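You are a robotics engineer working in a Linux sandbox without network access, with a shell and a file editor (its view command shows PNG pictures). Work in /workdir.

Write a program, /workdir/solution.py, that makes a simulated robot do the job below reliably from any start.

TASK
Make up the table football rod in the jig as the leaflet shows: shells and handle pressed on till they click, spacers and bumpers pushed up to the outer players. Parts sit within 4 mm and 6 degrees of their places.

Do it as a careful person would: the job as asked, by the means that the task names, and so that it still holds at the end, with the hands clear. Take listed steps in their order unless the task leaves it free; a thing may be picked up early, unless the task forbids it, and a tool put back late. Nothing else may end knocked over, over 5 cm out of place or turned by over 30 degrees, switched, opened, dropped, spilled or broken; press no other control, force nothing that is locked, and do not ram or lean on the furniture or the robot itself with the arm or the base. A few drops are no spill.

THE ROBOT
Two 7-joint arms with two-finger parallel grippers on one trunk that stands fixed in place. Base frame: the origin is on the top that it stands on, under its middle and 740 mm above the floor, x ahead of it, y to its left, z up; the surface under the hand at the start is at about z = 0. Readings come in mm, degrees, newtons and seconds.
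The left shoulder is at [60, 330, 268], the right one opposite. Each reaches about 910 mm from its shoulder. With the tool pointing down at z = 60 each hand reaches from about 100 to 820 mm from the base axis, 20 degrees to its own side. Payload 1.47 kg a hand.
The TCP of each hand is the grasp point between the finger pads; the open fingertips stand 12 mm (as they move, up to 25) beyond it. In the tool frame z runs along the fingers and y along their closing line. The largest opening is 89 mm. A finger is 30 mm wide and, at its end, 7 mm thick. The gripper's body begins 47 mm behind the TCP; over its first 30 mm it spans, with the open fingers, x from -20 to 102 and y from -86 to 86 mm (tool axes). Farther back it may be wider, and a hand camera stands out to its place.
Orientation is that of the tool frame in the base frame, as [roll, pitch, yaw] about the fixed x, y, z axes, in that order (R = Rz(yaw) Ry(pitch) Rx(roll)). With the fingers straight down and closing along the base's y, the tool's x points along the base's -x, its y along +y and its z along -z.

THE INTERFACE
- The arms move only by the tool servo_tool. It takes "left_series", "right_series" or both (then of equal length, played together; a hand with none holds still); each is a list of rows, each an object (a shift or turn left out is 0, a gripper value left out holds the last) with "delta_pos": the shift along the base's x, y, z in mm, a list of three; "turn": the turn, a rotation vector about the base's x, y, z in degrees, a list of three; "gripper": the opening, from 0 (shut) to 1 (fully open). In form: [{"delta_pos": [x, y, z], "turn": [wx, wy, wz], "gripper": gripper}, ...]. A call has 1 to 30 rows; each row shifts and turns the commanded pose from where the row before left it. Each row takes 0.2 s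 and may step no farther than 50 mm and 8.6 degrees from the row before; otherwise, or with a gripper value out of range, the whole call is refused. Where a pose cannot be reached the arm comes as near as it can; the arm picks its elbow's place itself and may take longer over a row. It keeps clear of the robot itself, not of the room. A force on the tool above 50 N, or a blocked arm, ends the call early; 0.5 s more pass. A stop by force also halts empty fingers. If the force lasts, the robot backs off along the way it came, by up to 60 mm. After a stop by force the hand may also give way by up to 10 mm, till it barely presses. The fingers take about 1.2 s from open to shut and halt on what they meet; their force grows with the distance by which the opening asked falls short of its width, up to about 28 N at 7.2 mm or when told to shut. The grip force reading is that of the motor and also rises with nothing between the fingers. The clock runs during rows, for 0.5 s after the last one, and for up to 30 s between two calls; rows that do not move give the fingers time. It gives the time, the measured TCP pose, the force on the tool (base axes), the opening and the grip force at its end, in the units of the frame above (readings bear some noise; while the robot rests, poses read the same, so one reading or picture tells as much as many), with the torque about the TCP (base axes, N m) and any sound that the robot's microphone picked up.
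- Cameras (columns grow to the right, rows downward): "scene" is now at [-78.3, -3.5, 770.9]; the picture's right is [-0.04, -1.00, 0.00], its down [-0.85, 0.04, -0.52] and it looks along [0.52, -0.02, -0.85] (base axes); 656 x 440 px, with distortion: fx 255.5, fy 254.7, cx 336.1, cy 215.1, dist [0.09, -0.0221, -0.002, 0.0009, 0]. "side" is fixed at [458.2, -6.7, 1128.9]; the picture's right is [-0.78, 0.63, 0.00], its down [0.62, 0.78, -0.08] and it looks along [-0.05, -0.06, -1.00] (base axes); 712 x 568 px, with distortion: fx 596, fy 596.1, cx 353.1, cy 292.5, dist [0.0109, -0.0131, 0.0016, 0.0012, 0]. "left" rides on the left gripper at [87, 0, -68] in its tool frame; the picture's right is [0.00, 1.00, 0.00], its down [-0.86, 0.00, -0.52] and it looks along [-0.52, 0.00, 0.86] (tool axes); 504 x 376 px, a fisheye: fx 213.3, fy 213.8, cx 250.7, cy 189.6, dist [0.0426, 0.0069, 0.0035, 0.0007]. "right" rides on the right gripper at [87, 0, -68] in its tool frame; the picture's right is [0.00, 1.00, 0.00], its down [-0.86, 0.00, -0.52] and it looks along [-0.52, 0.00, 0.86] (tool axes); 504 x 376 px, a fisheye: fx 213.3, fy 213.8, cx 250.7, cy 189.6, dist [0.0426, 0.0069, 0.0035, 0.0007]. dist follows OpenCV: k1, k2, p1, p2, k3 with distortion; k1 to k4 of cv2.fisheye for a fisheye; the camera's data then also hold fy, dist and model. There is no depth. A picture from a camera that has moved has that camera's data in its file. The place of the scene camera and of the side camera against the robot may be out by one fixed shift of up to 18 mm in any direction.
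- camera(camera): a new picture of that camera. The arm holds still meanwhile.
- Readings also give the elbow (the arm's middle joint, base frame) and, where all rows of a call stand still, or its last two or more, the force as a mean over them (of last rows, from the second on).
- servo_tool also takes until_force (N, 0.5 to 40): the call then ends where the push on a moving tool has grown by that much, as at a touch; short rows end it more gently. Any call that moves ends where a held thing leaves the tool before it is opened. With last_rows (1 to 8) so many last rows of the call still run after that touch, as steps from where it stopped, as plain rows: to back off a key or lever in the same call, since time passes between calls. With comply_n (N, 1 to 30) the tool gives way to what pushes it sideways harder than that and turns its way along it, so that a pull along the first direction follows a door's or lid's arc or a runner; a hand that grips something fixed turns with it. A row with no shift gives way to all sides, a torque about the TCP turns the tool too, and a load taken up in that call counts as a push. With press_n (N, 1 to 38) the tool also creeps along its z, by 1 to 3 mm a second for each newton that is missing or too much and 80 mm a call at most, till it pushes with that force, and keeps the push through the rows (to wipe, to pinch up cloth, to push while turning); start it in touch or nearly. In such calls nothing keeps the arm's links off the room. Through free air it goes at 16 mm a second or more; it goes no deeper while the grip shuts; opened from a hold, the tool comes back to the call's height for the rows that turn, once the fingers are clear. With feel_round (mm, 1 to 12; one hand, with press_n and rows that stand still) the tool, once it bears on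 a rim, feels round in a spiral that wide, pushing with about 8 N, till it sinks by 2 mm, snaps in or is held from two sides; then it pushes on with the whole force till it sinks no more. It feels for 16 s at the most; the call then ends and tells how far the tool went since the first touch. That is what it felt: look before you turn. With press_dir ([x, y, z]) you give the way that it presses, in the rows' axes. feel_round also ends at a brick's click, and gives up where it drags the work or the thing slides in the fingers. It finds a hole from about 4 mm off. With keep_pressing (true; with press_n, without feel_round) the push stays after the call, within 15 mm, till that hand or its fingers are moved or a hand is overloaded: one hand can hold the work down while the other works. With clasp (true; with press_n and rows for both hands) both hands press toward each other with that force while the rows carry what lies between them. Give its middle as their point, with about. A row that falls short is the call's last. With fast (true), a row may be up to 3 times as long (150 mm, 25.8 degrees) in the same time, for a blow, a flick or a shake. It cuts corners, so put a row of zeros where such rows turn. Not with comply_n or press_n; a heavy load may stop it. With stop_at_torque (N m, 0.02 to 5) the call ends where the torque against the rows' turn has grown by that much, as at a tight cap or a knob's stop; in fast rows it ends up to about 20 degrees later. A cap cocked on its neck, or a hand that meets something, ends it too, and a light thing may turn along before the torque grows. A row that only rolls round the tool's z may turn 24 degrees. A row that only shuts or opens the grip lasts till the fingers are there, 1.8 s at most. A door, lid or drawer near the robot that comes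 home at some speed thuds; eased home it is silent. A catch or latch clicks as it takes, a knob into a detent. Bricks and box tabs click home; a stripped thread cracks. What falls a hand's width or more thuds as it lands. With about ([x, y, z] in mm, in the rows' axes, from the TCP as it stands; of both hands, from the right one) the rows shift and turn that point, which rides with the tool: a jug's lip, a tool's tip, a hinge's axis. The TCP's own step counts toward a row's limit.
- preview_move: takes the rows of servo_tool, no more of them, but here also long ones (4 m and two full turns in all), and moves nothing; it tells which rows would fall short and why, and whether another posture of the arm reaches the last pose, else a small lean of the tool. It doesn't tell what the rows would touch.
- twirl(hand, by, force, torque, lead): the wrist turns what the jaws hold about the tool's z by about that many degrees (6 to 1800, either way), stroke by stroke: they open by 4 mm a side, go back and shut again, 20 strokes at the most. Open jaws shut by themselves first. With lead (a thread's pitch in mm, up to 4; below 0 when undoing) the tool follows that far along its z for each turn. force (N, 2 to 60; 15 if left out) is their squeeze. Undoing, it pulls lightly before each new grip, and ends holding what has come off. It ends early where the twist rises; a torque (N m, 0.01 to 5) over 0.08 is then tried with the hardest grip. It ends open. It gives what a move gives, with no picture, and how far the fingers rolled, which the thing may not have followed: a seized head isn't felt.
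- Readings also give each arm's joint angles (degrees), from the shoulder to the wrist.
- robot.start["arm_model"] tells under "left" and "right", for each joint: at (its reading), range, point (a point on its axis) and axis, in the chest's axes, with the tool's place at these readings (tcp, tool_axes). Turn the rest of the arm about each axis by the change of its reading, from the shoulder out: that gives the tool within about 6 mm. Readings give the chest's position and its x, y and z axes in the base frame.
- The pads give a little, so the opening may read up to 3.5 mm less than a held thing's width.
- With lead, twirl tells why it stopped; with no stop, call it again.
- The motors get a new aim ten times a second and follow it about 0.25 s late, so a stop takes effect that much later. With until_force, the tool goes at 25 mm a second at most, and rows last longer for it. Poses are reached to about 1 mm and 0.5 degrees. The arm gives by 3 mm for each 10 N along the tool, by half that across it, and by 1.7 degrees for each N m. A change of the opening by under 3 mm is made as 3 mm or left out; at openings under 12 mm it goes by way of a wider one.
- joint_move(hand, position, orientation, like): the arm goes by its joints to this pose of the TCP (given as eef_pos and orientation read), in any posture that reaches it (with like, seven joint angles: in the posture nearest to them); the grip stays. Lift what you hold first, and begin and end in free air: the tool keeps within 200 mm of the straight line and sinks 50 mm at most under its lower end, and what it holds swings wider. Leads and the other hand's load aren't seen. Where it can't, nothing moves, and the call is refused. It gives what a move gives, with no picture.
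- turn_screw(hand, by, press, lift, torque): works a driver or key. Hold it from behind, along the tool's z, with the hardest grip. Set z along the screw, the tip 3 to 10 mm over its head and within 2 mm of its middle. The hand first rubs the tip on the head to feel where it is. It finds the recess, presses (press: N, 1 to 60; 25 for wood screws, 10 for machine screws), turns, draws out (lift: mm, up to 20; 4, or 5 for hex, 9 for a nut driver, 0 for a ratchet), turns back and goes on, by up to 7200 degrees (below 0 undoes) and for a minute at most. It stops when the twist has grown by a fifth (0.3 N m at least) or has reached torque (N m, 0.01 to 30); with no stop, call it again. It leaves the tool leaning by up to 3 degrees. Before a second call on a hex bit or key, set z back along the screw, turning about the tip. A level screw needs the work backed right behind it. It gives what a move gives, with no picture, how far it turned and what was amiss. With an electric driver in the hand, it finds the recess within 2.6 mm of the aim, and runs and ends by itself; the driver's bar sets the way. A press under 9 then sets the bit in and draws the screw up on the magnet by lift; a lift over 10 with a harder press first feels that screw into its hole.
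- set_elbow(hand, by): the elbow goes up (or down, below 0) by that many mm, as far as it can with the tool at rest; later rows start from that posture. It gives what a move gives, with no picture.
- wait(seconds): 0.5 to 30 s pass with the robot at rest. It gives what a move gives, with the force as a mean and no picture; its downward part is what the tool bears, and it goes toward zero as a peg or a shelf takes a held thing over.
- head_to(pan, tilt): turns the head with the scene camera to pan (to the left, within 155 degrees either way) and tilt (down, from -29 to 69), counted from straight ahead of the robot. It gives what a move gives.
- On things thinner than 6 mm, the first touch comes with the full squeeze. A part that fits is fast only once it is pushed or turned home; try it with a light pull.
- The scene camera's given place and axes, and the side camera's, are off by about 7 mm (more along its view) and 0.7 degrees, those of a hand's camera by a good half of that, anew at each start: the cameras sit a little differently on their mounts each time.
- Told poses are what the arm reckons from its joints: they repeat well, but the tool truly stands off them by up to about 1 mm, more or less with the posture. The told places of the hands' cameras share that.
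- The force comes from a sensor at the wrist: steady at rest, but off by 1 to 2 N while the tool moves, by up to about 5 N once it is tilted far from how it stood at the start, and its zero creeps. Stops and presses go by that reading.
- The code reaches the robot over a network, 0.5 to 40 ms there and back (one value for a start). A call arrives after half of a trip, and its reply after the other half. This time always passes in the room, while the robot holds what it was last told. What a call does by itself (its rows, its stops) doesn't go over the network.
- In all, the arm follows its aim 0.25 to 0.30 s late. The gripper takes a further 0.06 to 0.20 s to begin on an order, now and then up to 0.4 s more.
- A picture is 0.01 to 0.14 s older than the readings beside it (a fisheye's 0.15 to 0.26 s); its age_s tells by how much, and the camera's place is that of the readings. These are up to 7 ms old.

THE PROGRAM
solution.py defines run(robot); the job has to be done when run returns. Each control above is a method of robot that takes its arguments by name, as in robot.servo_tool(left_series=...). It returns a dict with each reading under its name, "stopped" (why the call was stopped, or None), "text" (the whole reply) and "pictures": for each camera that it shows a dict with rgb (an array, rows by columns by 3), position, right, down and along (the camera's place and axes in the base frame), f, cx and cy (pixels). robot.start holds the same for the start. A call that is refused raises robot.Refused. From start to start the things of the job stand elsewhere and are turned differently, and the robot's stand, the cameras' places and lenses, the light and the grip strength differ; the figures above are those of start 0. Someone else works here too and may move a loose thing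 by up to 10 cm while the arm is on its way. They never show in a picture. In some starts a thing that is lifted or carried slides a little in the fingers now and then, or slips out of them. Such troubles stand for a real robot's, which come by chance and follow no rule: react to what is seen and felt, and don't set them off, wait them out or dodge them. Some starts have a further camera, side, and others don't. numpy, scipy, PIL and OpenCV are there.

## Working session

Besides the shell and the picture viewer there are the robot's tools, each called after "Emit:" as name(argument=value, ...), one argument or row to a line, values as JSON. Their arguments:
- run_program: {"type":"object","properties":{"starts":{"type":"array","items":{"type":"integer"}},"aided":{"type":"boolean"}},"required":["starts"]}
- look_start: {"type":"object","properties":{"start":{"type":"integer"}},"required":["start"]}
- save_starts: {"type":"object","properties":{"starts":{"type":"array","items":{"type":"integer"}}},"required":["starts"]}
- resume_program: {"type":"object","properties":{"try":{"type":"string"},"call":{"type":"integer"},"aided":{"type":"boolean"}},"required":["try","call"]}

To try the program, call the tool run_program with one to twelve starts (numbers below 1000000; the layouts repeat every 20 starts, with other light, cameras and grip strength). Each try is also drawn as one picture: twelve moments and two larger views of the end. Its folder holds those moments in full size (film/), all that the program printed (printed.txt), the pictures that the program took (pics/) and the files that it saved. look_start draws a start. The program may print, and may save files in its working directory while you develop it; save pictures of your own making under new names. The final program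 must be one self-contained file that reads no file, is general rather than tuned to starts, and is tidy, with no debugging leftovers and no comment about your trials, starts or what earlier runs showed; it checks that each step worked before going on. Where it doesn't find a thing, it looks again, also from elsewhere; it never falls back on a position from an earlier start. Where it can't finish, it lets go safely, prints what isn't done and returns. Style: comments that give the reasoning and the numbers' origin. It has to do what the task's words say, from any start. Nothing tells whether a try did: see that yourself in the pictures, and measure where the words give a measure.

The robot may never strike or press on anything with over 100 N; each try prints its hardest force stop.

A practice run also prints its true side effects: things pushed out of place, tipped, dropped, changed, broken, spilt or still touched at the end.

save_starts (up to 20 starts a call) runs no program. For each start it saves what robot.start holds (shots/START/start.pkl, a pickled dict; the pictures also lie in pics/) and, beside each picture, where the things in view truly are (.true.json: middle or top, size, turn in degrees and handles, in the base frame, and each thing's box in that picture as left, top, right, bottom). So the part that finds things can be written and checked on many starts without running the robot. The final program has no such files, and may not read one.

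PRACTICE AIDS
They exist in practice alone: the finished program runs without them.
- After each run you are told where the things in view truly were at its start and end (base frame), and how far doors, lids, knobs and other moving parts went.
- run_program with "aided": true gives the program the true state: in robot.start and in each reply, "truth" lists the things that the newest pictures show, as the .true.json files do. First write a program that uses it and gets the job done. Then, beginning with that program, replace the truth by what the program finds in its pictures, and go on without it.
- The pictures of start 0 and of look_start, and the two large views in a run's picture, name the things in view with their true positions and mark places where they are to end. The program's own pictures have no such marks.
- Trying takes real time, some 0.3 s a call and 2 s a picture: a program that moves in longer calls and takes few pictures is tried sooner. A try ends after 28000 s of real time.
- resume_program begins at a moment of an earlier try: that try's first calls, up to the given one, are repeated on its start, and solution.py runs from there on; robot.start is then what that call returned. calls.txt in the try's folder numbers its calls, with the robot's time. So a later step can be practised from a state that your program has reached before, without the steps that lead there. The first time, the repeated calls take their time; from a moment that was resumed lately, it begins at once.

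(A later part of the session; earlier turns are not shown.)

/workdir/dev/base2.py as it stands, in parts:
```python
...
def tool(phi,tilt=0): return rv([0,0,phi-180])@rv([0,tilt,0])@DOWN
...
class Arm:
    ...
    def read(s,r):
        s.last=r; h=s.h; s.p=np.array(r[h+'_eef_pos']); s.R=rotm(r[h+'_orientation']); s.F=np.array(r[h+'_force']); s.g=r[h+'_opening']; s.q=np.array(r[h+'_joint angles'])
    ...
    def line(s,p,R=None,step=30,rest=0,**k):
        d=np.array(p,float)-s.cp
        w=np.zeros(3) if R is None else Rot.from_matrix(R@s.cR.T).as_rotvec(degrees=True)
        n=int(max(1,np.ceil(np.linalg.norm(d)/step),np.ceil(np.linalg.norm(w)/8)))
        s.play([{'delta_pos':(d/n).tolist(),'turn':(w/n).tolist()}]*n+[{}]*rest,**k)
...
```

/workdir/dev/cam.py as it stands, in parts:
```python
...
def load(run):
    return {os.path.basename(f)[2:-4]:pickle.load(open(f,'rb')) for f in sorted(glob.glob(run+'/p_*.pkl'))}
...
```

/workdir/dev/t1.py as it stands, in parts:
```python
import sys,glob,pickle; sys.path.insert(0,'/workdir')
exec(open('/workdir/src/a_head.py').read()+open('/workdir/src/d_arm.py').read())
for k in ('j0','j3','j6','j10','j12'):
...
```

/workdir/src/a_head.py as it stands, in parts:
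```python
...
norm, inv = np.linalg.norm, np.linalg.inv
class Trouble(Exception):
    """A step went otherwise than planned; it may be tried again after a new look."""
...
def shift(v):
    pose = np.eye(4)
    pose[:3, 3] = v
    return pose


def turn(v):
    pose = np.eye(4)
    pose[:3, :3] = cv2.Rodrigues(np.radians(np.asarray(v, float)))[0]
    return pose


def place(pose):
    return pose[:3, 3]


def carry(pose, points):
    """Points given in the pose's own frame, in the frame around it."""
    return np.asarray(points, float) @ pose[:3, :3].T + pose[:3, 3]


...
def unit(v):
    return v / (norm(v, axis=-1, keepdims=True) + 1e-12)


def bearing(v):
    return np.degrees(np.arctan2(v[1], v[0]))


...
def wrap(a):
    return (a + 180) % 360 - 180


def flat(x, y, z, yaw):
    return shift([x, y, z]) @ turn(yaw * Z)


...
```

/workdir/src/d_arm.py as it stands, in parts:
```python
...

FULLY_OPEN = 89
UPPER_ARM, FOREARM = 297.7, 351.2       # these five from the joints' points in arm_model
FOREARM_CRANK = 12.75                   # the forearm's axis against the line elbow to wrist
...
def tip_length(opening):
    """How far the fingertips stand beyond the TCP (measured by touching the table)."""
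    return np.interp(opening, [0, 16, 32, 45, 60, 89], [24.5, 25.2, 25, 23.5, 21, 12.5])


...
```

```bash
cd /workdir/src; cat > b_shapes.py <<'E'
# ----------------------------------------------------------------------------------- shapes
# The parts' dimensions are measured in rectified close-up pictures and by the jaws' opening.

COLOURS = ["green", "blue", "red", "tan", "brown", "brass", "white", "black"]

Solid = namedtuple("Solid", "colour middle half axis")      # a box, or a cylinder about axis


def span(extent):
    """An extent is (from, to), or one number that stands for as much to either side."""
    return (-extent, extent) if np.isscalar(extent) else extent


def box(colour, x, y, z):
    ends = np.array([span(x), span(y), span(z)], float)
    return Solid(colour, ends.mean(1), abs(ends[:, 1] - ends[:, 0]) / 2, None)


def drum(colour, middle, axis, diameter, length):
    half = np.full(3, diameter / 2)
    half[axis] = length / 2
    return Solid(colour, np.array(middle, float), half, axis)


def lattice(extents, pitch, most=99):
    steps = [np.linspace(a, b, min(most, int(np.ceil(abs(b - a) / pitch)) + 1)) for a, b in extents]
    return np.stack(np.meshgrid(*steps, indexing="ij"), -1).reshape(-1, len(extents))


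def skin(solids, pitch):
    """Points spread over the solids' surfaces."""
    clouds = []
    for solid in solids:
        points = lattice([span(h) for h in solid.half], pitch)
        points = points[(abs(points) > solid.half - 1e-6).any(1)]
        if solid.axis is not None:
            across = np.arange(3) != solid.axis
            over = np.maximum(1, norm(points[:, across], axis=1) / solid.half[across][0])
            points[:, across] /= over[:, None]
        clouds.append(points + solid.middle)
    return np.vstack(clouds)


def distance(solids, points):
    """How far each point is from the nearest solid; below zero inside it."""
    least = np.full(len(points), np.inf)
    for solid in solids:
        off = abs(points - solid.middle)
        out = off - solid.half
        if solid.axis is not None:
            across = np.arange(3) != solid.axis
            out = np.c_[out[:, solid.axis], norm(off[:, across], axis=1) - solid.half[across][0]]
        least = np.minimum(least, norm(np.maximum(out, 0), axis=1) + np.minimum(out.max(1), 0))
    return least


def cast(solids, eye, rays):
    """For each ray, the index of the first solid that it meets (-1 for none) and how far."""
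    depths = []
    rays = np.where(abs(rays) < 1e-9, 1e-9, rays)
    for solid in solids:
        start = eye - solid.middle
        a, b = (-solid.half - start) / rays, (solid.half - start) / rays
        enter, leave = np.minimum(a, b).max(-1), np.maximum(a, b).min(-1)
        if solid.axis is not None:
            across = np.arange(3) != solid.axis
            s, r = start[across], rays[..., across]
            square = (r * r).sum(-1)
            nearest = -(r @ s) / square
            chord = nearest ** 2 - (s @ s - solid.half[across][0] ** 2) / square
            chord = np.sqrt(np.maximum(chord, 0))
            enter, leave = np.maximum(enter, nearest - chord), np.minimum(leave, nearest + chord)
        depths.append(np.where((enter < leave) & (enter > 0), enter, np.inf))
    depth = np.min(depths, 0)
    return np.where(np.isfinite(depth), np.argmin(depths, 0), -1), depth


def outline(solid, eye):
    """Points, about 2 mm apart, on a solid's edges and silhouette, and the lines' directions."""
    axes, lines, points, directions = np.eye(3), [], [], []
    if solid.axis is None:
        for i, s, t in product(range(3), (-1, 1), (-1, 1)):
            lines.append((i, (s * axes[i - 1] + t * axes[i - 2]) * solid.half))
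    else:
        i, radius = solid.axis, solid.half[solid.axis - 1]
        to_eye = (eye - solid.middle) * (1 - axes[i])
        cosine = min(1, radius / (norm(to_eye) + 1e-9))
        aside = np.cross(axes[i], unit(to_eye)) * np.sqrt(1 - cosine ** 2)
        a = np.linspace(0, 2 * np.pi, int(np.pi * radius), endpoint=False)[:, None]
        spokes = np.cos(a) * axes[i - 1] + np.sin(a) * axes[i - 2]
        for s in (-1, 1):
            lines.append((i, radius * (cosine * unit(to_eye) + s * aside)))
            points.append(radius * spokes + s * solid.half[i] * axes[i])
            directions.append(np.cross(axes[i], spokes))
    for i, offset in lines:
        along = lattice([span(max(0, solid.half[i] - 1.5))], 2, 20)     # corners are rounded
        points.append(offset + along * axes[i])
        directions.append(np.tile(axes[i], (len(along), 1)))
    return np.vstack(points) + solid.middle, np.vstack(directions)


def patch(colour, x, y, z, mirrored=False, pitch=5):
    """A level rectangle where a colour is to be seen or, with 'no ' before its name, not."""
    points = lattice([span(x), span(y), (z, z)], pitch, 6)
    return colour, np.vstack([points, points * [1, -1, 1]]) if mirrored else points


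class Model:
    """A kind of thing: its solids, and the patches of colour by which it is found."""

    def __init__(self, name, solids, patches=()):
        self.name, self.solids = name, solids
        self.radius = max(norm(abs(s.middle) + s.half) for s in solids)
        self.skin = skin(solids, 6)
        if patches:
            self.probes = np.vstack([points for _, points in patches])
            counts = [len(points) for _, points in patches]
            self.colour = np.repeat([COLOURS.index(c.split()[-1]) for c, _ in patches], counts)
            self.absent = np.repeat([c.startswith("no ") for c, _ in patches], counts)
            self.weight = np.repeat(1 / np.array(counts), counts) / len(counts)


Thing = namedtuple("Thing", "model pose")

# A shell's x runs from foot to head; z = 0 is its underside as it goes into the jig.
SHELL_THICK = 14
SHELL_BODY = [box("black", (-56.6, -43.4), 11.6, (0, 14)), box("white", (-23, -3), 12.8, (0, 14))]
SHELL_LOOK = [
    patch("blue", (0, 12), 12, 14), patch("blue", (28, 31), 12, 14),
    patch("white", (-20, -6), 9, 14), patch("blue", (-39, -27), 5, 12),
    patch("tan", (39, 52), 6, 14), patch("black", (-54, -47), 8, 14),
    patch("no blue", (-40, 30), (22, 22), 7, True)]
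BACK = Model("back shell", SHELL_BODY + [
    box("blue", (-44, -23), 8, (4, 14)), box("blue", (-3, 8), 15.8, (0, 14)),
    box("blue", (8, 22), 15.8, (0, 7.5)), box("blue", (22, 34), 15.8, (0, 14)),
    drum("tan", [45.5, 0, 7], 2, 23, 14),
    drum("white", [45.5, 0, 16.5], 2, 6, 5), drum("white", [-13, 0, 16.5], 2, 6, 5)], SHELL_LOOK)
FRONT = Model("front shell", SHELL_BODY + [
    box("blue", (-44, -23), 8, (0, 10)), box("blue", (-3, 34), 15.8, (0, 14)),
    drum("tan", [45.5, 0, 6], 2, 23, 12), drum("tan", [45.5, 0, 13], 2, 18, 2),
    box("white", (17, 25), 14, (13, 14.3))], SHELL_LOOK)

# The rod's x runs toward its short end, from midway between the collars.
ROD_SHORT, ROD_LONG = 235, 300
ROD = Model("rod", [
    drum(None, [(ROD_SHORT - ROD_LONG) / 2, 0, 0], 0, 14, ROD_SHORT + ROD_LONG),
    drum("brass", [-22, 0, 0], 0, 22, 7.6), drum("brass", [22, 0, 0], 0, 22, 7.6)], [
    patch("brass", (-23, -21), 7, 6), patch("brass", (21, 23), 7, 6),
    patch("no brass", (-12, 12), 5, 4),
    patch("no brass", (-23, 23), (15, 15), 0, True),
    patch("white", (35, 225), 2, 4), patch("white", (-290, -35), 2, 4),
    patch("no green", (130, 228), 3, 0), patch("no green", (-293, -195), 3, 0),
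    patch("green", (180, 240), (13, 13), 0, True), patch("green", (-305, -200), (13, 13), 0, True)])


def sleeve(name, colour, diameter, length):
    """A part that goes on the rod; its x is the way it is pushed on."""
    r, h = diameter / 2, length / 2
    return Model(name, [drum(colour, [0, 0, 0], 0, diameter, length)], [
        patch(colour, h - 3, (0.6 * r, 0.75 * r), 0.6 * r),
        patch(colour, h - 3, (-0.75 * r, -0.6 * r), 0.6 * r),
        patch(colour, h - 3, 0.3 * r, r), patch("no " + colour, h, (r + 3, r + 5), 0, True),
        patch("no " + colour, (h + 4, h + 7), (8, r - 2), 0.5 * r, True),
        patch("no " + colour, (-h - 7, -h - 4), (8, r - 2), 0.5 * r, True)])


SPACER = sleeve("spacer", "white", 25, 12)
BUMPER = sleeve("bumper", "black", 30, 26)
HANDLE = sleeve("handle", "red", 34, 95)

# The jig's x points away from the robot, from the middle of the middle nest.
NESTS = (-150, 0, 150)
NEST_FLOOR, NEST_WALL = 24, 32
ROD_AT = np.array([15, 0, NEST_FLOOR + SHELL_THICK])
PLAYER_SIDE = 150 + 16                  # the outer players' outer faces
SCREWS = np.array([[x, y, 13.2] for x in (-55, 55) for y in (-75, 75)])
JIG = Model("jig", [box(None, 70, 175, (0, 12))] + [
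    box(None, x, (n - 20.5, n + 20.5), (12, top)) for n in NESTS
    for x, top in ((66, NEST_FLOOR), ((36, 66), NEST_WALL), ((-66, -36), NEST_WALL))], [
    patch("tan", 62, (30, 120), 12, True, 25), patch("brown", 60, 15, 26, False, 15),
    patch("brown", 60, (135, 165), 26, True, 15), patch("green", 60, (182, 186), 10, True, 25),
    patch("no tan", (78, 80), 160, 12), patch("green", (-80, -78), 160, 12)])

# The things that are only to be kept clear of have their length along y, like the jig.
BATTEN = Model("batten", [box(None, 22, 190, (0, 12))], [
    patch("brown", (13, 19), (55, 185), 12, True), patch("brown", (-19, -13), (55, 185), 12, True),
    patch("green", (27, 27), (20, 185), 8, True), patch("green", (-27, -27), (20, 185), 8, True),
    patch("green", 16, (196, 200), 8, True), patch("no white", 3, (60, 90), 12, True)])
REST = Model("rod rest", [box(None, 20, 150, (0, 11)), box(None, 20, (128, 150), (0, 31)),
                          box(None, 20, (-150, -128), (0, 31))], [
    patch("brown", (13, 17), (20, 146), 10, True), patch("brown", (-17, -13), (20, 146), 10, True),
    patch("green", (25, 25), (20, 146), 6, True), patch("green", (-25, -25), (20, 146), 6, True),
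    patch("green", 17, (158, 175), 10, True)])
# The leaflet is an A3 sheet that leans back by 28 degrees from its foot, which is at x = 0.
LEAFLET_RISE = np.tan(np.radians(62))
LEAFLET = Model("leaflet", [
    box(None, (z / LEAFLET_RISE, 193), 210, (z, z + 12)) for z in range(0, 264, 12)], [
    patch("white", (3, 3), (20, 200), 3 * LEAFLET_RISE, True),
    patch("no white", (-8, -4), (20, 200), 0, True),
    patch("white", (25, 25), (20, 200), 25 * LEAFLET_RISE, True),
    patch("white", (12, 12), (195, 205), 12 * LEAFLET_RISE, True),
    patch("green", (12, 12), (217, 227), 12 * LEAFLET_RISE, True)])

# The robot's own feet: the two arms' columns and the camera pole with its plate.
STAND = Model("stand", [
    drum(None, [60, y, height / 2], 2, diameter, height) for y in (-330, 330)
    for diameter, height in ((128, 14), (96, 200))] + [
    drum(None, [0, 0, 40], 2, 92, 80), box(None, (-40, 68), 27, (80, 104)),
    box(None, 20, 20, (0, 700))])


E
cat > c_vision.py <<'E'
# ------------------------------------------------------------------------------------- hand

FULLY_OPEN = 89
FINGER_HALF = 15
# The hand camera in the tool frame, as its pictures' data give it.
CAMERA = shift([86.6, 0, -67.9]) @ turn([-24.39, -24.39, 87.55])


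def tip_length(opening):
    """How far the fingertips stand beyond the TCP (measured by touching the table)."""
    return np.interp(opening, [0, 16, 32, 45, 60, 89], [24.5, 25.2, 25, 23.5, 21, 12.5])


def fingers(opening):
    """The fingers in the tool frame: 7 mm thick over the last 10 mm, 14 mm above."""
    gap, tip = opening / 2, tip_length(opening)
    return [box(None, FINGER_HALF + wider, (s * gap, s * (gap + thick)), (tip - a, tip - b))
            for s in (-1, 1) for wider, thick, a, b in ((0, 7, 0, 10), (1, 14, 10, 45))]


def palm(opening):
    """The knuckles and the palm in the tool frame."""
    gap, tip = opening / 2, tip_length(opening)
    return [box(None, 22, 56, (-80, -46)), box(None, 36, 54, (-175, -80))] + [
        box(None, 12, (s * gap, s * (gap + out)), (tip - a, tip - b))
        for s in (-1, 1) for out, a, b in ((26, 45, 58), (52 - opening / 9, 58, 90))]


HAND_FITTINGS = [box(None, (76, 110), 16, (-100, -62)), box(None, (36, 76), 8, (-125, -88)),
                 box(None, (-60, -30), 18, (-122, -78))]        # camera, its bracket, plug


# ----------------------------------------------------------------------------------- seeing

def ramp(value, zero, one):
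    return np.clip((value - zero) / (one - zero), 0, 1)


def sample(image, uv):
    uv = uv.astype(np.float32)
    return cv2.remap(image, uv[..., 0], uv[..., 1], cv2.INTER_LINEAR)


class View:
    """A hand camera's picture: its geometry, and how much each pixel is of each colour."""

    def __init__(self, picture, tool, opening, mount):
        self.tool, self.opening = tool, opening
        self.focal = np.array([picture["f"], picture["fy"]])
        self.centre = np.array([picture["cx"], picture["cy"]])
        self.lens = np.r_[np.array(picture["dist"])[::-1], 1]
        self.read_colours(picture["rgb"].astype(np.float32) + 4)
        self.set_mount(mount)
        self.mask_hand()

    def read_colours(self, rgb):
        """The green top is the reference for both the colour cast and the local brightness."""
        r, g, b = cv2.GaussianBlur(rgb, (0, 0), 1).transpose(2, 0, 1)
        top = (g * g > 1.3 * r * b) & (g > 0.98 * r) & (g > b) & (g > 25)
        seen = np.median(rgb[top], 0) if top.sum() > 500 else np.array([84, 102, 74])
        self.rgb = rgb * np.float32([0.82, 1, 0.72] / seen)
        self.tone = np.sqrt(cv2.GaussianBlur(self.rgb, (0, 0), 0.6))
        hue, sat, value = cv2.cvtColor(self.tone ** 2, cv2.COLOR_RGB2HSV).transpose(2, 0, 1)

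        def spread(image):
            return cv2.blur(cv2.blur(image.astype(np.float32), (101, 101)), (101, 101)) + 0.02

        def about(middle, width):
            return ramp(abs(wrap(hue - middle)), width + 6, width)

        value = value * spread(top) / spread(top * value)
        warm = about(26, 22)
        self.colours = np.stack([
            about(99, 28) * ramp(sat, 0.1, 0.17),
            about(222, 22) * ramp(sat, 0.3, 0.45),
            about(0, 9) * ramp(sat, 0.42, 0.55),
            warm * ramp(sat, 0.2, 0.3) * ramp(value, 0.9, 1.3),
            warm * ramp(sat, 0.12, 0.2) * ramp(value, 1.5, 1.15),
            about(40, 8) * ramp(sat, 0.42, 0.6),
            ramp(sat, 0.24, 0.15) * ramp(value, 0.6, 1.1),
            ramp(sat, 0.5, 0.3) * ramp(value, 0.55, 0.3)], -1)

    def set_mount(self, mount):
        """The mount's error is a shift and a turn in the camera's own axes."""
        self.camera = self.tool @ CAMERA @ shift(mount[:3]) @ turn(mount[3:])
        self.eye = place(self.camera)

    def mask_hand(self):
        """Mark the pixels that show neither the hand itself nor the rim round the fisheye."""
        rows, columns = self.rgb.shape[:2]
        uv = np.stack(np.meshgrid(np.arange(0.5, columns, 2), np.arange(0.5, rows, 2)), -1)
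        hit, _ = cast(fingers(self.opening) + palm(self.opening),
                      carry(inv(self.tool), self.eye), self.rays(uv) @ self.tool[:3, :3])
        clear = (hit < 0) & (norm(uv - self.centre, axis=-1) < 0.49 * columns)
        self.clear = cv2.resize(clear.astype(np.float32), (columns, rows))
        self.clear[[0, -1]] = self.clear[:, [0, -1]] = 0

    def project(self, points):
        q = (points - self.eye) @ self.camera[:3, :3]
        aside = np.hypot(q[..., 0], q[..., 1]) + 1e-9
        theta = np.arctan2(aside, q[..., 2])
        scale = theta * np.polyval(self.lens, theta ** 2) / aside
        return q[..., :2] * scale[..., None] * self.focal + self.centre

    def rays(self, uv):
        m = (uv - self.centre) / self.focal
        theta = bent = norm(m, axis=-1, keepdims=True) + 1e-9
        for _ in range(8):
            theta = bent / np.polyval(self.lens, theta ** 2)
        return np.concatenate([m / bent * np.sin(theta), np.cos(theta)], -1) @ self.camera[:3, :3].T


def colours_at(views, points):
    """How much each point is of each colour. Steep views count most: less hides from them."""
    total = np.full(points.shape[:-1] + (len(COLOURS),), 0.3e-6, np.float32)
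    weights = np.full(points.shape[:-1], 1e-6, np.float32)
    for view in views:
        limit = np.array(view.clear.shape[::-1]) - 1
        u, v = np.moveaxis(np.clip(np.rint(view.project(points)), 0, limit).astype(int), -1, 0)
        weight = view.clear[v, u] * unit(view.eye - points)[..., 2].astype(np.float32) ** 12
        total += weight[..., None] * view.colours[v, u]
        weights += weight
    return total / weights[..., None]


def likeness(model, poses, views):
    """For each pose, the share (0 to 1) of the model's patches that look as they should."""
    seen = colours_at(views, np.array([carry(pose, model.probes) for pose in poses]))
    seen = seen[:, np.arange(len(model.probes)), model.colour]
    return np.where(model.absent, 1 - seen, seen) @ model.weight


def polish(model, pose, views, scatter, rounds=8):
    """The likeliest pose nearby, by narrowing a cloud of trial poses onto its best members."""
    noise = np.random.default_rng(0).normal(size=(rounds, 64, 6))
    mean, scatter = np.zeros(6), np.array(scatter, float)
    for draws in noise:
        trials = mean + scatter * draws
        scores = likeness(model, [pose @ shift(t[:3]) @ turn(t[3:]) for t in trials], views)
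        best = trials[np.argsort(-scores)[:12]]
        mean, scatter = best.mean(0), 0.4 * scatter + 0.6 * best.std(0)
    pose = pose @ shift(mean[:3]) @ turn(mean[3:])
    return pose, likeness(model, [pose], views)[0]


class Survey:
    """Pictures of the whole top, searched for a model by sliding its patches over a plan view."""

    CELL = 2.5
    AREA = ((-40, 760), (-860, 860))        # what the arms can reach, and a rim

    def __init__(self, views):
        self.views, self.plans = views, {}
        axes = [np.arange(a, b, self.CELL) for a, b in self.AREA]
        self.ground = np.stack(np.meshgrid(*axes, [0], indexing="ij"), -1)[:, :, 0]

    def find(self, model, z, yaws, most):
        """Up to so many (pose, likeness) with the model's origin at height z, the best first."""
        level = 14 if z + model.probes[:, 2].mean() < 20 else 30
        if level not in self.plans:
            self.plans[level] = np.moveaxis(colours_at(self.views, self.ground + level * Z), -1, 0)
        rim = int(norm(model.probes[:, :2], axis=1).max() / self.CELL) + 1
        plan = np.pad(self.plans[level], ((0, 0), (rim, rim), (rim, rim)), constant_values=0.3)
        rows, columns = self.ground.shape[:2]
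        weights = np.float32(np.where(model.absent, -model.weight, model.weight))
        best, best_yaw = np.full((rows, columns), -1.0), np.zeros((rows, columns))
        for yaw in yaws:
            cells = np.rint(carry(turn(yaw * Z), model.probes) / self.CELL).astype(int) + rim
            score = np.zeros((rows, columns), np.float32)
            for (i, j, _), colour, weight in zip(cells, model.colour, weights):
                score += weight * plan[colour, i:i + rows, j:j + columns]
            best_yaw[score > best] = yaw
            best = np.maximum(best, score)
        found = []
        for _ in range(most):
            cell = np.unravel_index(best.argmax(), best.shape)
            pose = shift(self.ground[cell] + z * Z) @ turn(best_yaw[cell] * Z)
            found.append(polish(model, pose, self.views, [3, 3, 0, 0, 0, (yaws[1] - yaws[0]) / 2]))
            best[distance(model.solids, carry(inv(pose), self.ground + z * Z).reshape(-1, 3))
                 .reshape(rows, columns) < 12] = -1
        return sorted(found, key=lambda hit: -hit[1])


def find_edges(model, pose, view, reach):
    """Match the model's visible colour borders to the picture, within `reach` pixels.

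    Returns the model's points, the pixels found, the borders' normals and a weight for each.
    """
    eye = carry(inv(pose), view.eye)
    colour = np.array([COLOURS.index(s.colour) if s.colour else -1 for s in model.solids] + [-1])
    lines = [outline(solid, eye) for solid in model.solids]
    owner = np.repeat(np.arange(len(lines)), [len(points) for points, _ in lines])
    points, directions = (np.vstack(column) for column in zip(*lines))
    uv = view.project(carry(pose, points))
    normal = unit(view.project(carry(pose, points + 0.3 * directions)) - uv)[:, ::-1] * [1, -1]
    (behind, depth_behind), (ahead, depth_ahead) = (
        cast(model.solids, eye, view.rays(uv + s * normal) @ pose[:3, :3]) for s in (-0.4, 0.4))
    swap = ahead == owner
    normal[swap] *= -1
    keep = ((swap | (behind == owner)) & (colour[behind] != colour[ahead]) & (colour[owner] >= 0)
            & (abs(np.where(swap, depth_ahead, depth_behind) - norm(points - eye, axis=1)) < 6))
    for s in (-2.5, 2.5):
        keep &= sample(view.clear, (uv + s * normal)[None])[0] > 0.9
    points, uv, normal, own = points[keep], uv[keep], normal[keep], colour[owner[keep]]
    if not len(points):
        return points, uv, normal, np.zeros(0)

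    # The border is the steepest step that has the solid's colour inside it and another outside.
    offsets = np.arange(-reach - 2, reach + 2.1, 0.25)
    across = uv[:, None] + offsets[:, None] * normal[:, None]
    tone, share = sample(view.tone, across), np.zeros(across.shape[:2])
    for c in set(own):
        share[own == c] = sample(np.ascontiguousarray(view.colours[..., c]), across[own == c])
    step = norm(tone[:, 11:-5] - tone[:, 5:-11], axis=-1)
    fitting = share[:, :-16] * (1 - share[:, 16:])
    offsets = offsets[8:-8]
    at = (step * (0.1 + ramp(fitting, 0, 0.4)) * (1 - 0.4 * (offsets / reach) ** 2)).argmax(1)
    each = np.arange(len(points))
    weight = ramp(fitting[each, at], 0.05, 0.3) * ramp(step[each, at], 0.03, 0.1)
    return points, uv + offsets[at, None] * normal, normal, weight * (abs(offsets[at]) < reach)


def fit(model, pose, views, doubt, reaches=(8, 5, 3, 3)):
    """Fit a model's edges. `doubt` is how far each shift and turn, in its own axes, may be off.

    Returns the pose and the share of the edges that were then found where they belong.
    """
    def moved(x):
        return pose @ shift((x * doubt)[:3]) @ turn((x * doubt)[3:])

    def misses(x):
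        at = moved(x)
        return np.concatenate([((view.project(carry(at, points)) - uv) * normal).sum(1)
                               for view, (points, uv, normal, _) in zip(views, edges)])

    x = np.zeros(6)
    for reach in reaches:
        edges = [find_edges(model, moved(x), view, reach) for view in views]
        weight = np.concatenate([e[3] for e in edges])
        if weight.sum() < 6:
            return pose, 0.0
        for _ in range(5):
            miss = misses(x)
            slope = np.array([misses(x + 0.01 * e) - miss for e in np.eye(6)]) / 0.01
            trust = weight / (1 + (4 * miss / reach) ** 2)      # Cauchy: strays count little
            x = x - np.linalg.solve(slope * trust @ slope.T + np.eye(6), slope * trust @ miss + x)
    return moved(x), np.mean((weight > 0.3) & (abs(misses(x)) < 1.6))


def find_screw(view, at, reach):
    """The pixel of the screw head, a grey 8 mm disc on the orange board, near a point; or None."""
    cell, half = 0.25, 6.5
    steps = np.arange(-reach - half, reach + half + cell / 2, cell)
    grid = np.stack(np.meshgrid(steps, steps, [0], indexing="ij"), -1)[:, :, 0]
    uv = view.project(at + grid)
    rgb, clear = sample(view.rgb, uv), sample(view.clear, uv)
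    n, middle = int(half / cell), len(steps) // 2
    disc = norm(grid[middle - n:middle + n + 1, middle - n:middle + n + 1], axis=-1) < 4
    grey = np.clip((rgb[..., 2] + 0.04) / (rgb[..., 0] + 0.04), 0, 0.9)
    match = cv2.matchTemplate(grey, cv2.GaussianBlur(np.float32(disc), (0, 0), 2),
                              cv2.TM_CCOEFF_NORMED)
    match[cv2.erode(clear, np.ones((2 * n + 1, 2 * n + 1)))[n:-n, n:-n] < 0.9] = 0
    i, j = np.unravel_index(match.argmax(), match.shape)
    return uv[i + n, j + n] if match[i, j] > 0.78 else None


def calibrate(views, jig):
    """The camera's mount and the jig's pose that make all views agree on the jig's screws."""
    def pose_of(x):
        return jig @ flat(*x[6:])

    def misses(x):
        for view in views:
            view.set_mount(x[:6])
        screws = carry(pose_of(x), SCREWS)
        # The mount is good to about 4 mm and 0.4 degrees, a screw's pixel to about 0.3.
        prior = 0.3 * x / [4, 4, 5, 0.5, 0.5, 0.5, 20, 20, 0.7, 5]
        return np.concatenate([view.project(screws[i]) - uv for view, i, uv in seen] + [prior])

    x = np.zeros(10)
    for reach in (18, 4):
        seen = [(view, i, find_screw(view, screw, reach))
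                for view in views for i, screw in enumerate(carry(pose_of(x), SCREWS))]
        seen = [s for s in seen if s[2] is not None]
        if len(seen) < 10:
            raise Trouble("too few of the jig's screws are to be seen")
        for scale in (3, 0.5):
            x = least_squares(misses, x, loss="cauchy", f_scale=scale).x
        miss = np.median(abs(misses(x)[:-10]))
    if miss > 0.6:
        raise Trouble("the views of the jig's screws do not agree")
    return x[:6], pose_of(x)


E
python3 - <<'E'
import re
s=open('d_arm.py').read()
s=s.replace('FULLY_OPEN = 89\n','')
s=re.sub(r'def tip_length.*?\n\n\n','',s,1,flags=re.S)
open('d_arm.py','w').write(s)
E
cd ../dev; cat > lib.py <<'E'
import glob,pickle,json,os,time,sys
exec(''.join(open(f).read() for f in sorted(glob.glob('/workdir/src/*.py'))))
np.set_printoptions(precision=2,suppress=True,linewidth=200)
def save(n,im): cv2.imwrite('/workdir/tmp/'+n+'.png',np.ascontiguousarray(im[...,::-1]))
def loadv(f,mount=None):
    d=pickle.load(open(f,'rb')); v=View(d['pic'],d['pose'],d['opening'],d['mount'] if mount is None else mount); v.d=d; return v
def draw(v,model,pose,im=None,f=3,reach=3):
    if im is None: im=cv2.resize((255*np.clip(v.tone/1.6,0,1)).astype(np.uint8),None,fx=f,fy=f,interpolation=cv2.INTER_CUBIC)
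    P,uv,n,w=find_edges(model,pose,v,reach)
    for a,b,ww in zip(v.project(carry(pose,P)),uv,w):
        a=tuple(np.int32((a+.5)*f)); b=tuple(np.int32((b+.5)*f))
        if ww>.3: cv2.line(im,a,b,(255,255,0))
        cv2.circle(im,a,1,(0,255,0) if ww>.3 else (255,0,255),-1)
    return im
def crop(v,im,pose,w=420,h=420,f=3):
    c=v.project(place(pose))*f; return cv2.getRectSubPix(im,(w,h),(float(c[0]),float(c[1])))
def tile(I,n):
    while len(I)%n: I.append(I[0]*0)
    return np.vstack([np.hstack(I[i:i+n]) for i in range(0,len(I),n)])
E
cat > t2.py <<'E'
from lib import *
for s in map(int,sys.argv[1:]):
    t=time.time()
    V=[loadv(f) for f in sorted(glob.glob(f'../runs/010_start{s}/v_*.pkl'))]
    T=list({(x['name'],tuple(x['centre'])):x for v in V for x in v.d['truth']}.values())
    S=Survey(V); print('== start',s)
    for m,z,yaws,n,key,off in ((JIG,0,range(-24,25,3),2,None,0),(BACK,0,range(0,360,10),8,'shell',0),(ROD,30,range(50,131,2),2,'steel',-32.5),(BATTEN,0,range(-30,31,2),2,'batten',0),(REST,0,range(-30,31,2),2,'rest',0),(LEAFLET,0,range(-30,31,2),2,'leaf',96.5),(SPACER,22.4,range(0,180,15),4,'spacer',0),(BUMPER,25.2,range(0,180,15),4,'bumper',0),(HANDLE,27,range(0,180,10),2,'handle',0)):
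        o=[]
        for p,sc in S.find(m,z,yaws,n):
            c=carry(p,[off,0,0]); e=c[:2]; a=bearing(p[:3,0]); ok=''
            if key:
                x=min([x for x in T if key in x['name']],key=lambda x:norm(x['centre'][:2]-c[:2]))
                if norm(x['centre'][:2]-c[:2])<25: e=c[:2]-x['centre'][:2]; a=(a-x['yaw'])%180-90; ok='+'
            o.append('%s%.2f(%.0f,%.0f,%.0f)'%(ok,sc,*e,a))
        print(' ',m.name[:6],*o,end=' |')
    print(round(time.time()-t))
E
python3 t2.py 0 1 3 5 8
```

```text
== start 0
  jig 0.98(237,-92,-0) 0.64(415,-83,-3) |  back s +0.99(0,3,-1) +0.98(4,2,0) +0.96(-0,1,-0) +0.94(1,-1,1) +0.94(-1,1,1) +0.93(0,0,2) 0.51(110,721,62) 0.42(758,810,-41) |  rod +0.93(1,0,-0) 0.67(524,-41,81) |  batten +0.93(-0,1,-1) 0.72(438,47,0) |  rod re +0.91(1,2,-0) 0.73(438,-192,-1) |  leafle +0.93(1,2,-1) +0.77(-17,3,-1) |  spacer 0.94(392,-539,90) 0.93(370,-50,168) 0.92(367,-92,-10) 0.91(381,168,170) |  bumper +0.91(-1,3,0) +0.87(-1,-0,79) 0.74(499,-386,-5) 0.74(698,-819,30) |  handle +0.96(-2,1,90) 0.66(462,-179,22) |6
== start 1
  jig 0.98(188,-89,-0) 0.64(273,-93,-2) |  back s +0.99(0,2,1) +0.97(-2,1,-0) +0.95(0,-1,0) +0.95(3,4,1) +0.94(1,2,-2) +0.81(5,-1,2) 0.43(166,858,49) 0.42(759,816,-41) |  rod +0.88(2,2,-0) 0.64(521,-145,81) |  batten +0.94(2,1,-1) 0.73(389,-316,-6) |  rod re +0.85(1,1,-1) 0.74(414,-36,-4) |  leafle +0.91(3,4,-0) 0.81(279,732,21) |  spacer 0.95(320,-92,1) 0.93(329,132,-4) 0.93(453,-471,16) 0.88(236,-633,150) |  bumper +0.89(0,-2,-9) +0.87(-0,0,-9) 0.75(182,701,168) 0.74(123,846,-1) |  handle +0.92(-1,2,-89) 0.64(379,-101,148) |6
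== start 3
  jig 0.99(238,8,-1) 0.67(434,-57,-1) |  back s +0.99(4,2,0) +0.98(2,1,-0) +0.97(3,2,0) +0.96(0,2,0) +0.96(1,2,2) +0.94(3,-1,-2) 0.48(689,-810,140) 0.40(750,806,-55) |  rod +0.91(0,-1,0) 0.65(588,22,79) |  batten +0.92(0,-0,0) 0.73(440,-226,-10) |  rod re +0.93(2,1,0) 0.73(488,34,-10) |  leafle +0.92(1,4,-1) +0.75(-18,-2,-0) |  spacer 0.99(528,-392,97) +0.99(1,0,89) +0.98(2,2,-90) 0.90(386,4,-4) |  bumper +0.90(-0,1,3) +0.87(-4,0,90) 0.81(710,-822,165) 0.73(272,-383,147) |  handle +0.92(-1,2,-87) 0.65(447,-11,140) |6
== start 5
  jig 0.99(187,-88,-0) 0.62(375,-76,2) |  back s +0.99(-1,7,-0) +0.99(-5,6,-1) +0.94(2,3,-1) +0.94(1,3,1) +0.90(-2,5,-2) +0.87(0,4,-0) 0.49(467,-192,48) 0.42(490,853,157) |  rod +0.90(-1,3,0) 0.65(497,-210,100) |  batten +0.96(-1,4,0) 0.73(384,147,6) |  rod re +0.92(-1,2,-0) 0.80(408,-90,5) |  leafle +0.92(2,5,-0) +0.72(-12,6,4) |  spacer +0.98(-1,5,89) +0.96(-2,3,86) 0.95(326,-74,-1) 0.92(236,-521,99) |  bumper +0.90(-1,5,-6) +0.89(-3,3,1) 0.79(701,-817,30) 0.77(274,-535,171) |  handle +0.93(-4,3,-89) 0.65(431,-75,37) |6
== start 8
  jig 0.96(185,-92,-1) 0.67(366,-799,-6) |  back s +0.99(-4,2,0) +0.99(-3,2,-0) +0.90(-4,-2,0) +0.89(1,-4,0) +0.87(0,-4,-2) +0.84(3,-3,-1) 0.51(484,-279,43) 0.43(763,791,-41) |  rod +0.88(-2,-2,-0) 0.63(477,-183,91) |  batten +0.88(-1,4,-0) 0.68(443,-385,5) |  rod re +0.83(-3,-1,-1) 0.72(431,-180,1) |  leafle +0.90(1,-2,-0) 0.75(293,724,29) |  spacer 0.94(217,-515,-5) 0.93(250,-514,50) 0.91(430,-552,116) 0.89(416,-425,57) |  bumper 0.87(528,615,163) +0.87(-5,2,3) +0.82(-6,-3,17) 0.76(731,820,114) |  handle +0.91(-4,0,89) 0.65(456,-170,18) |6<stdin>:4: DeprecationWarning: 'count' is passed as positional argument
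```

```bash
cd /workdir; ls; wc -l src/*.py dev/*.py
```

```text
dev
lst.py
pics
runs
shots
solution.py
src
start0
tmp
   85 src/a_head.py
  211 src/b_shapes.py
  294 src/c_vision.py
  156 src/d_arm.py
   51 dev/base.py
   56 dev/base2.py
   38 dev/c1.py
    8 dev/c2.py
   22 dev/c3.py
    6 dev/c4.py
   30 dev/c5.py
   42 dev/cam.py
   10 dev/dbg.py
   17 dev/e1.py
   51 dev/e2.py
   25 dev/e3.py
   48 dev/e4.py
   13 dev/e5.py
   24 dev/e6.py
   14 dev/e7.py
   19 dev/lib.py
    6 dev/mont.py
    7 dev/t1.py
   16 dev/t2.py
 1249 total
```

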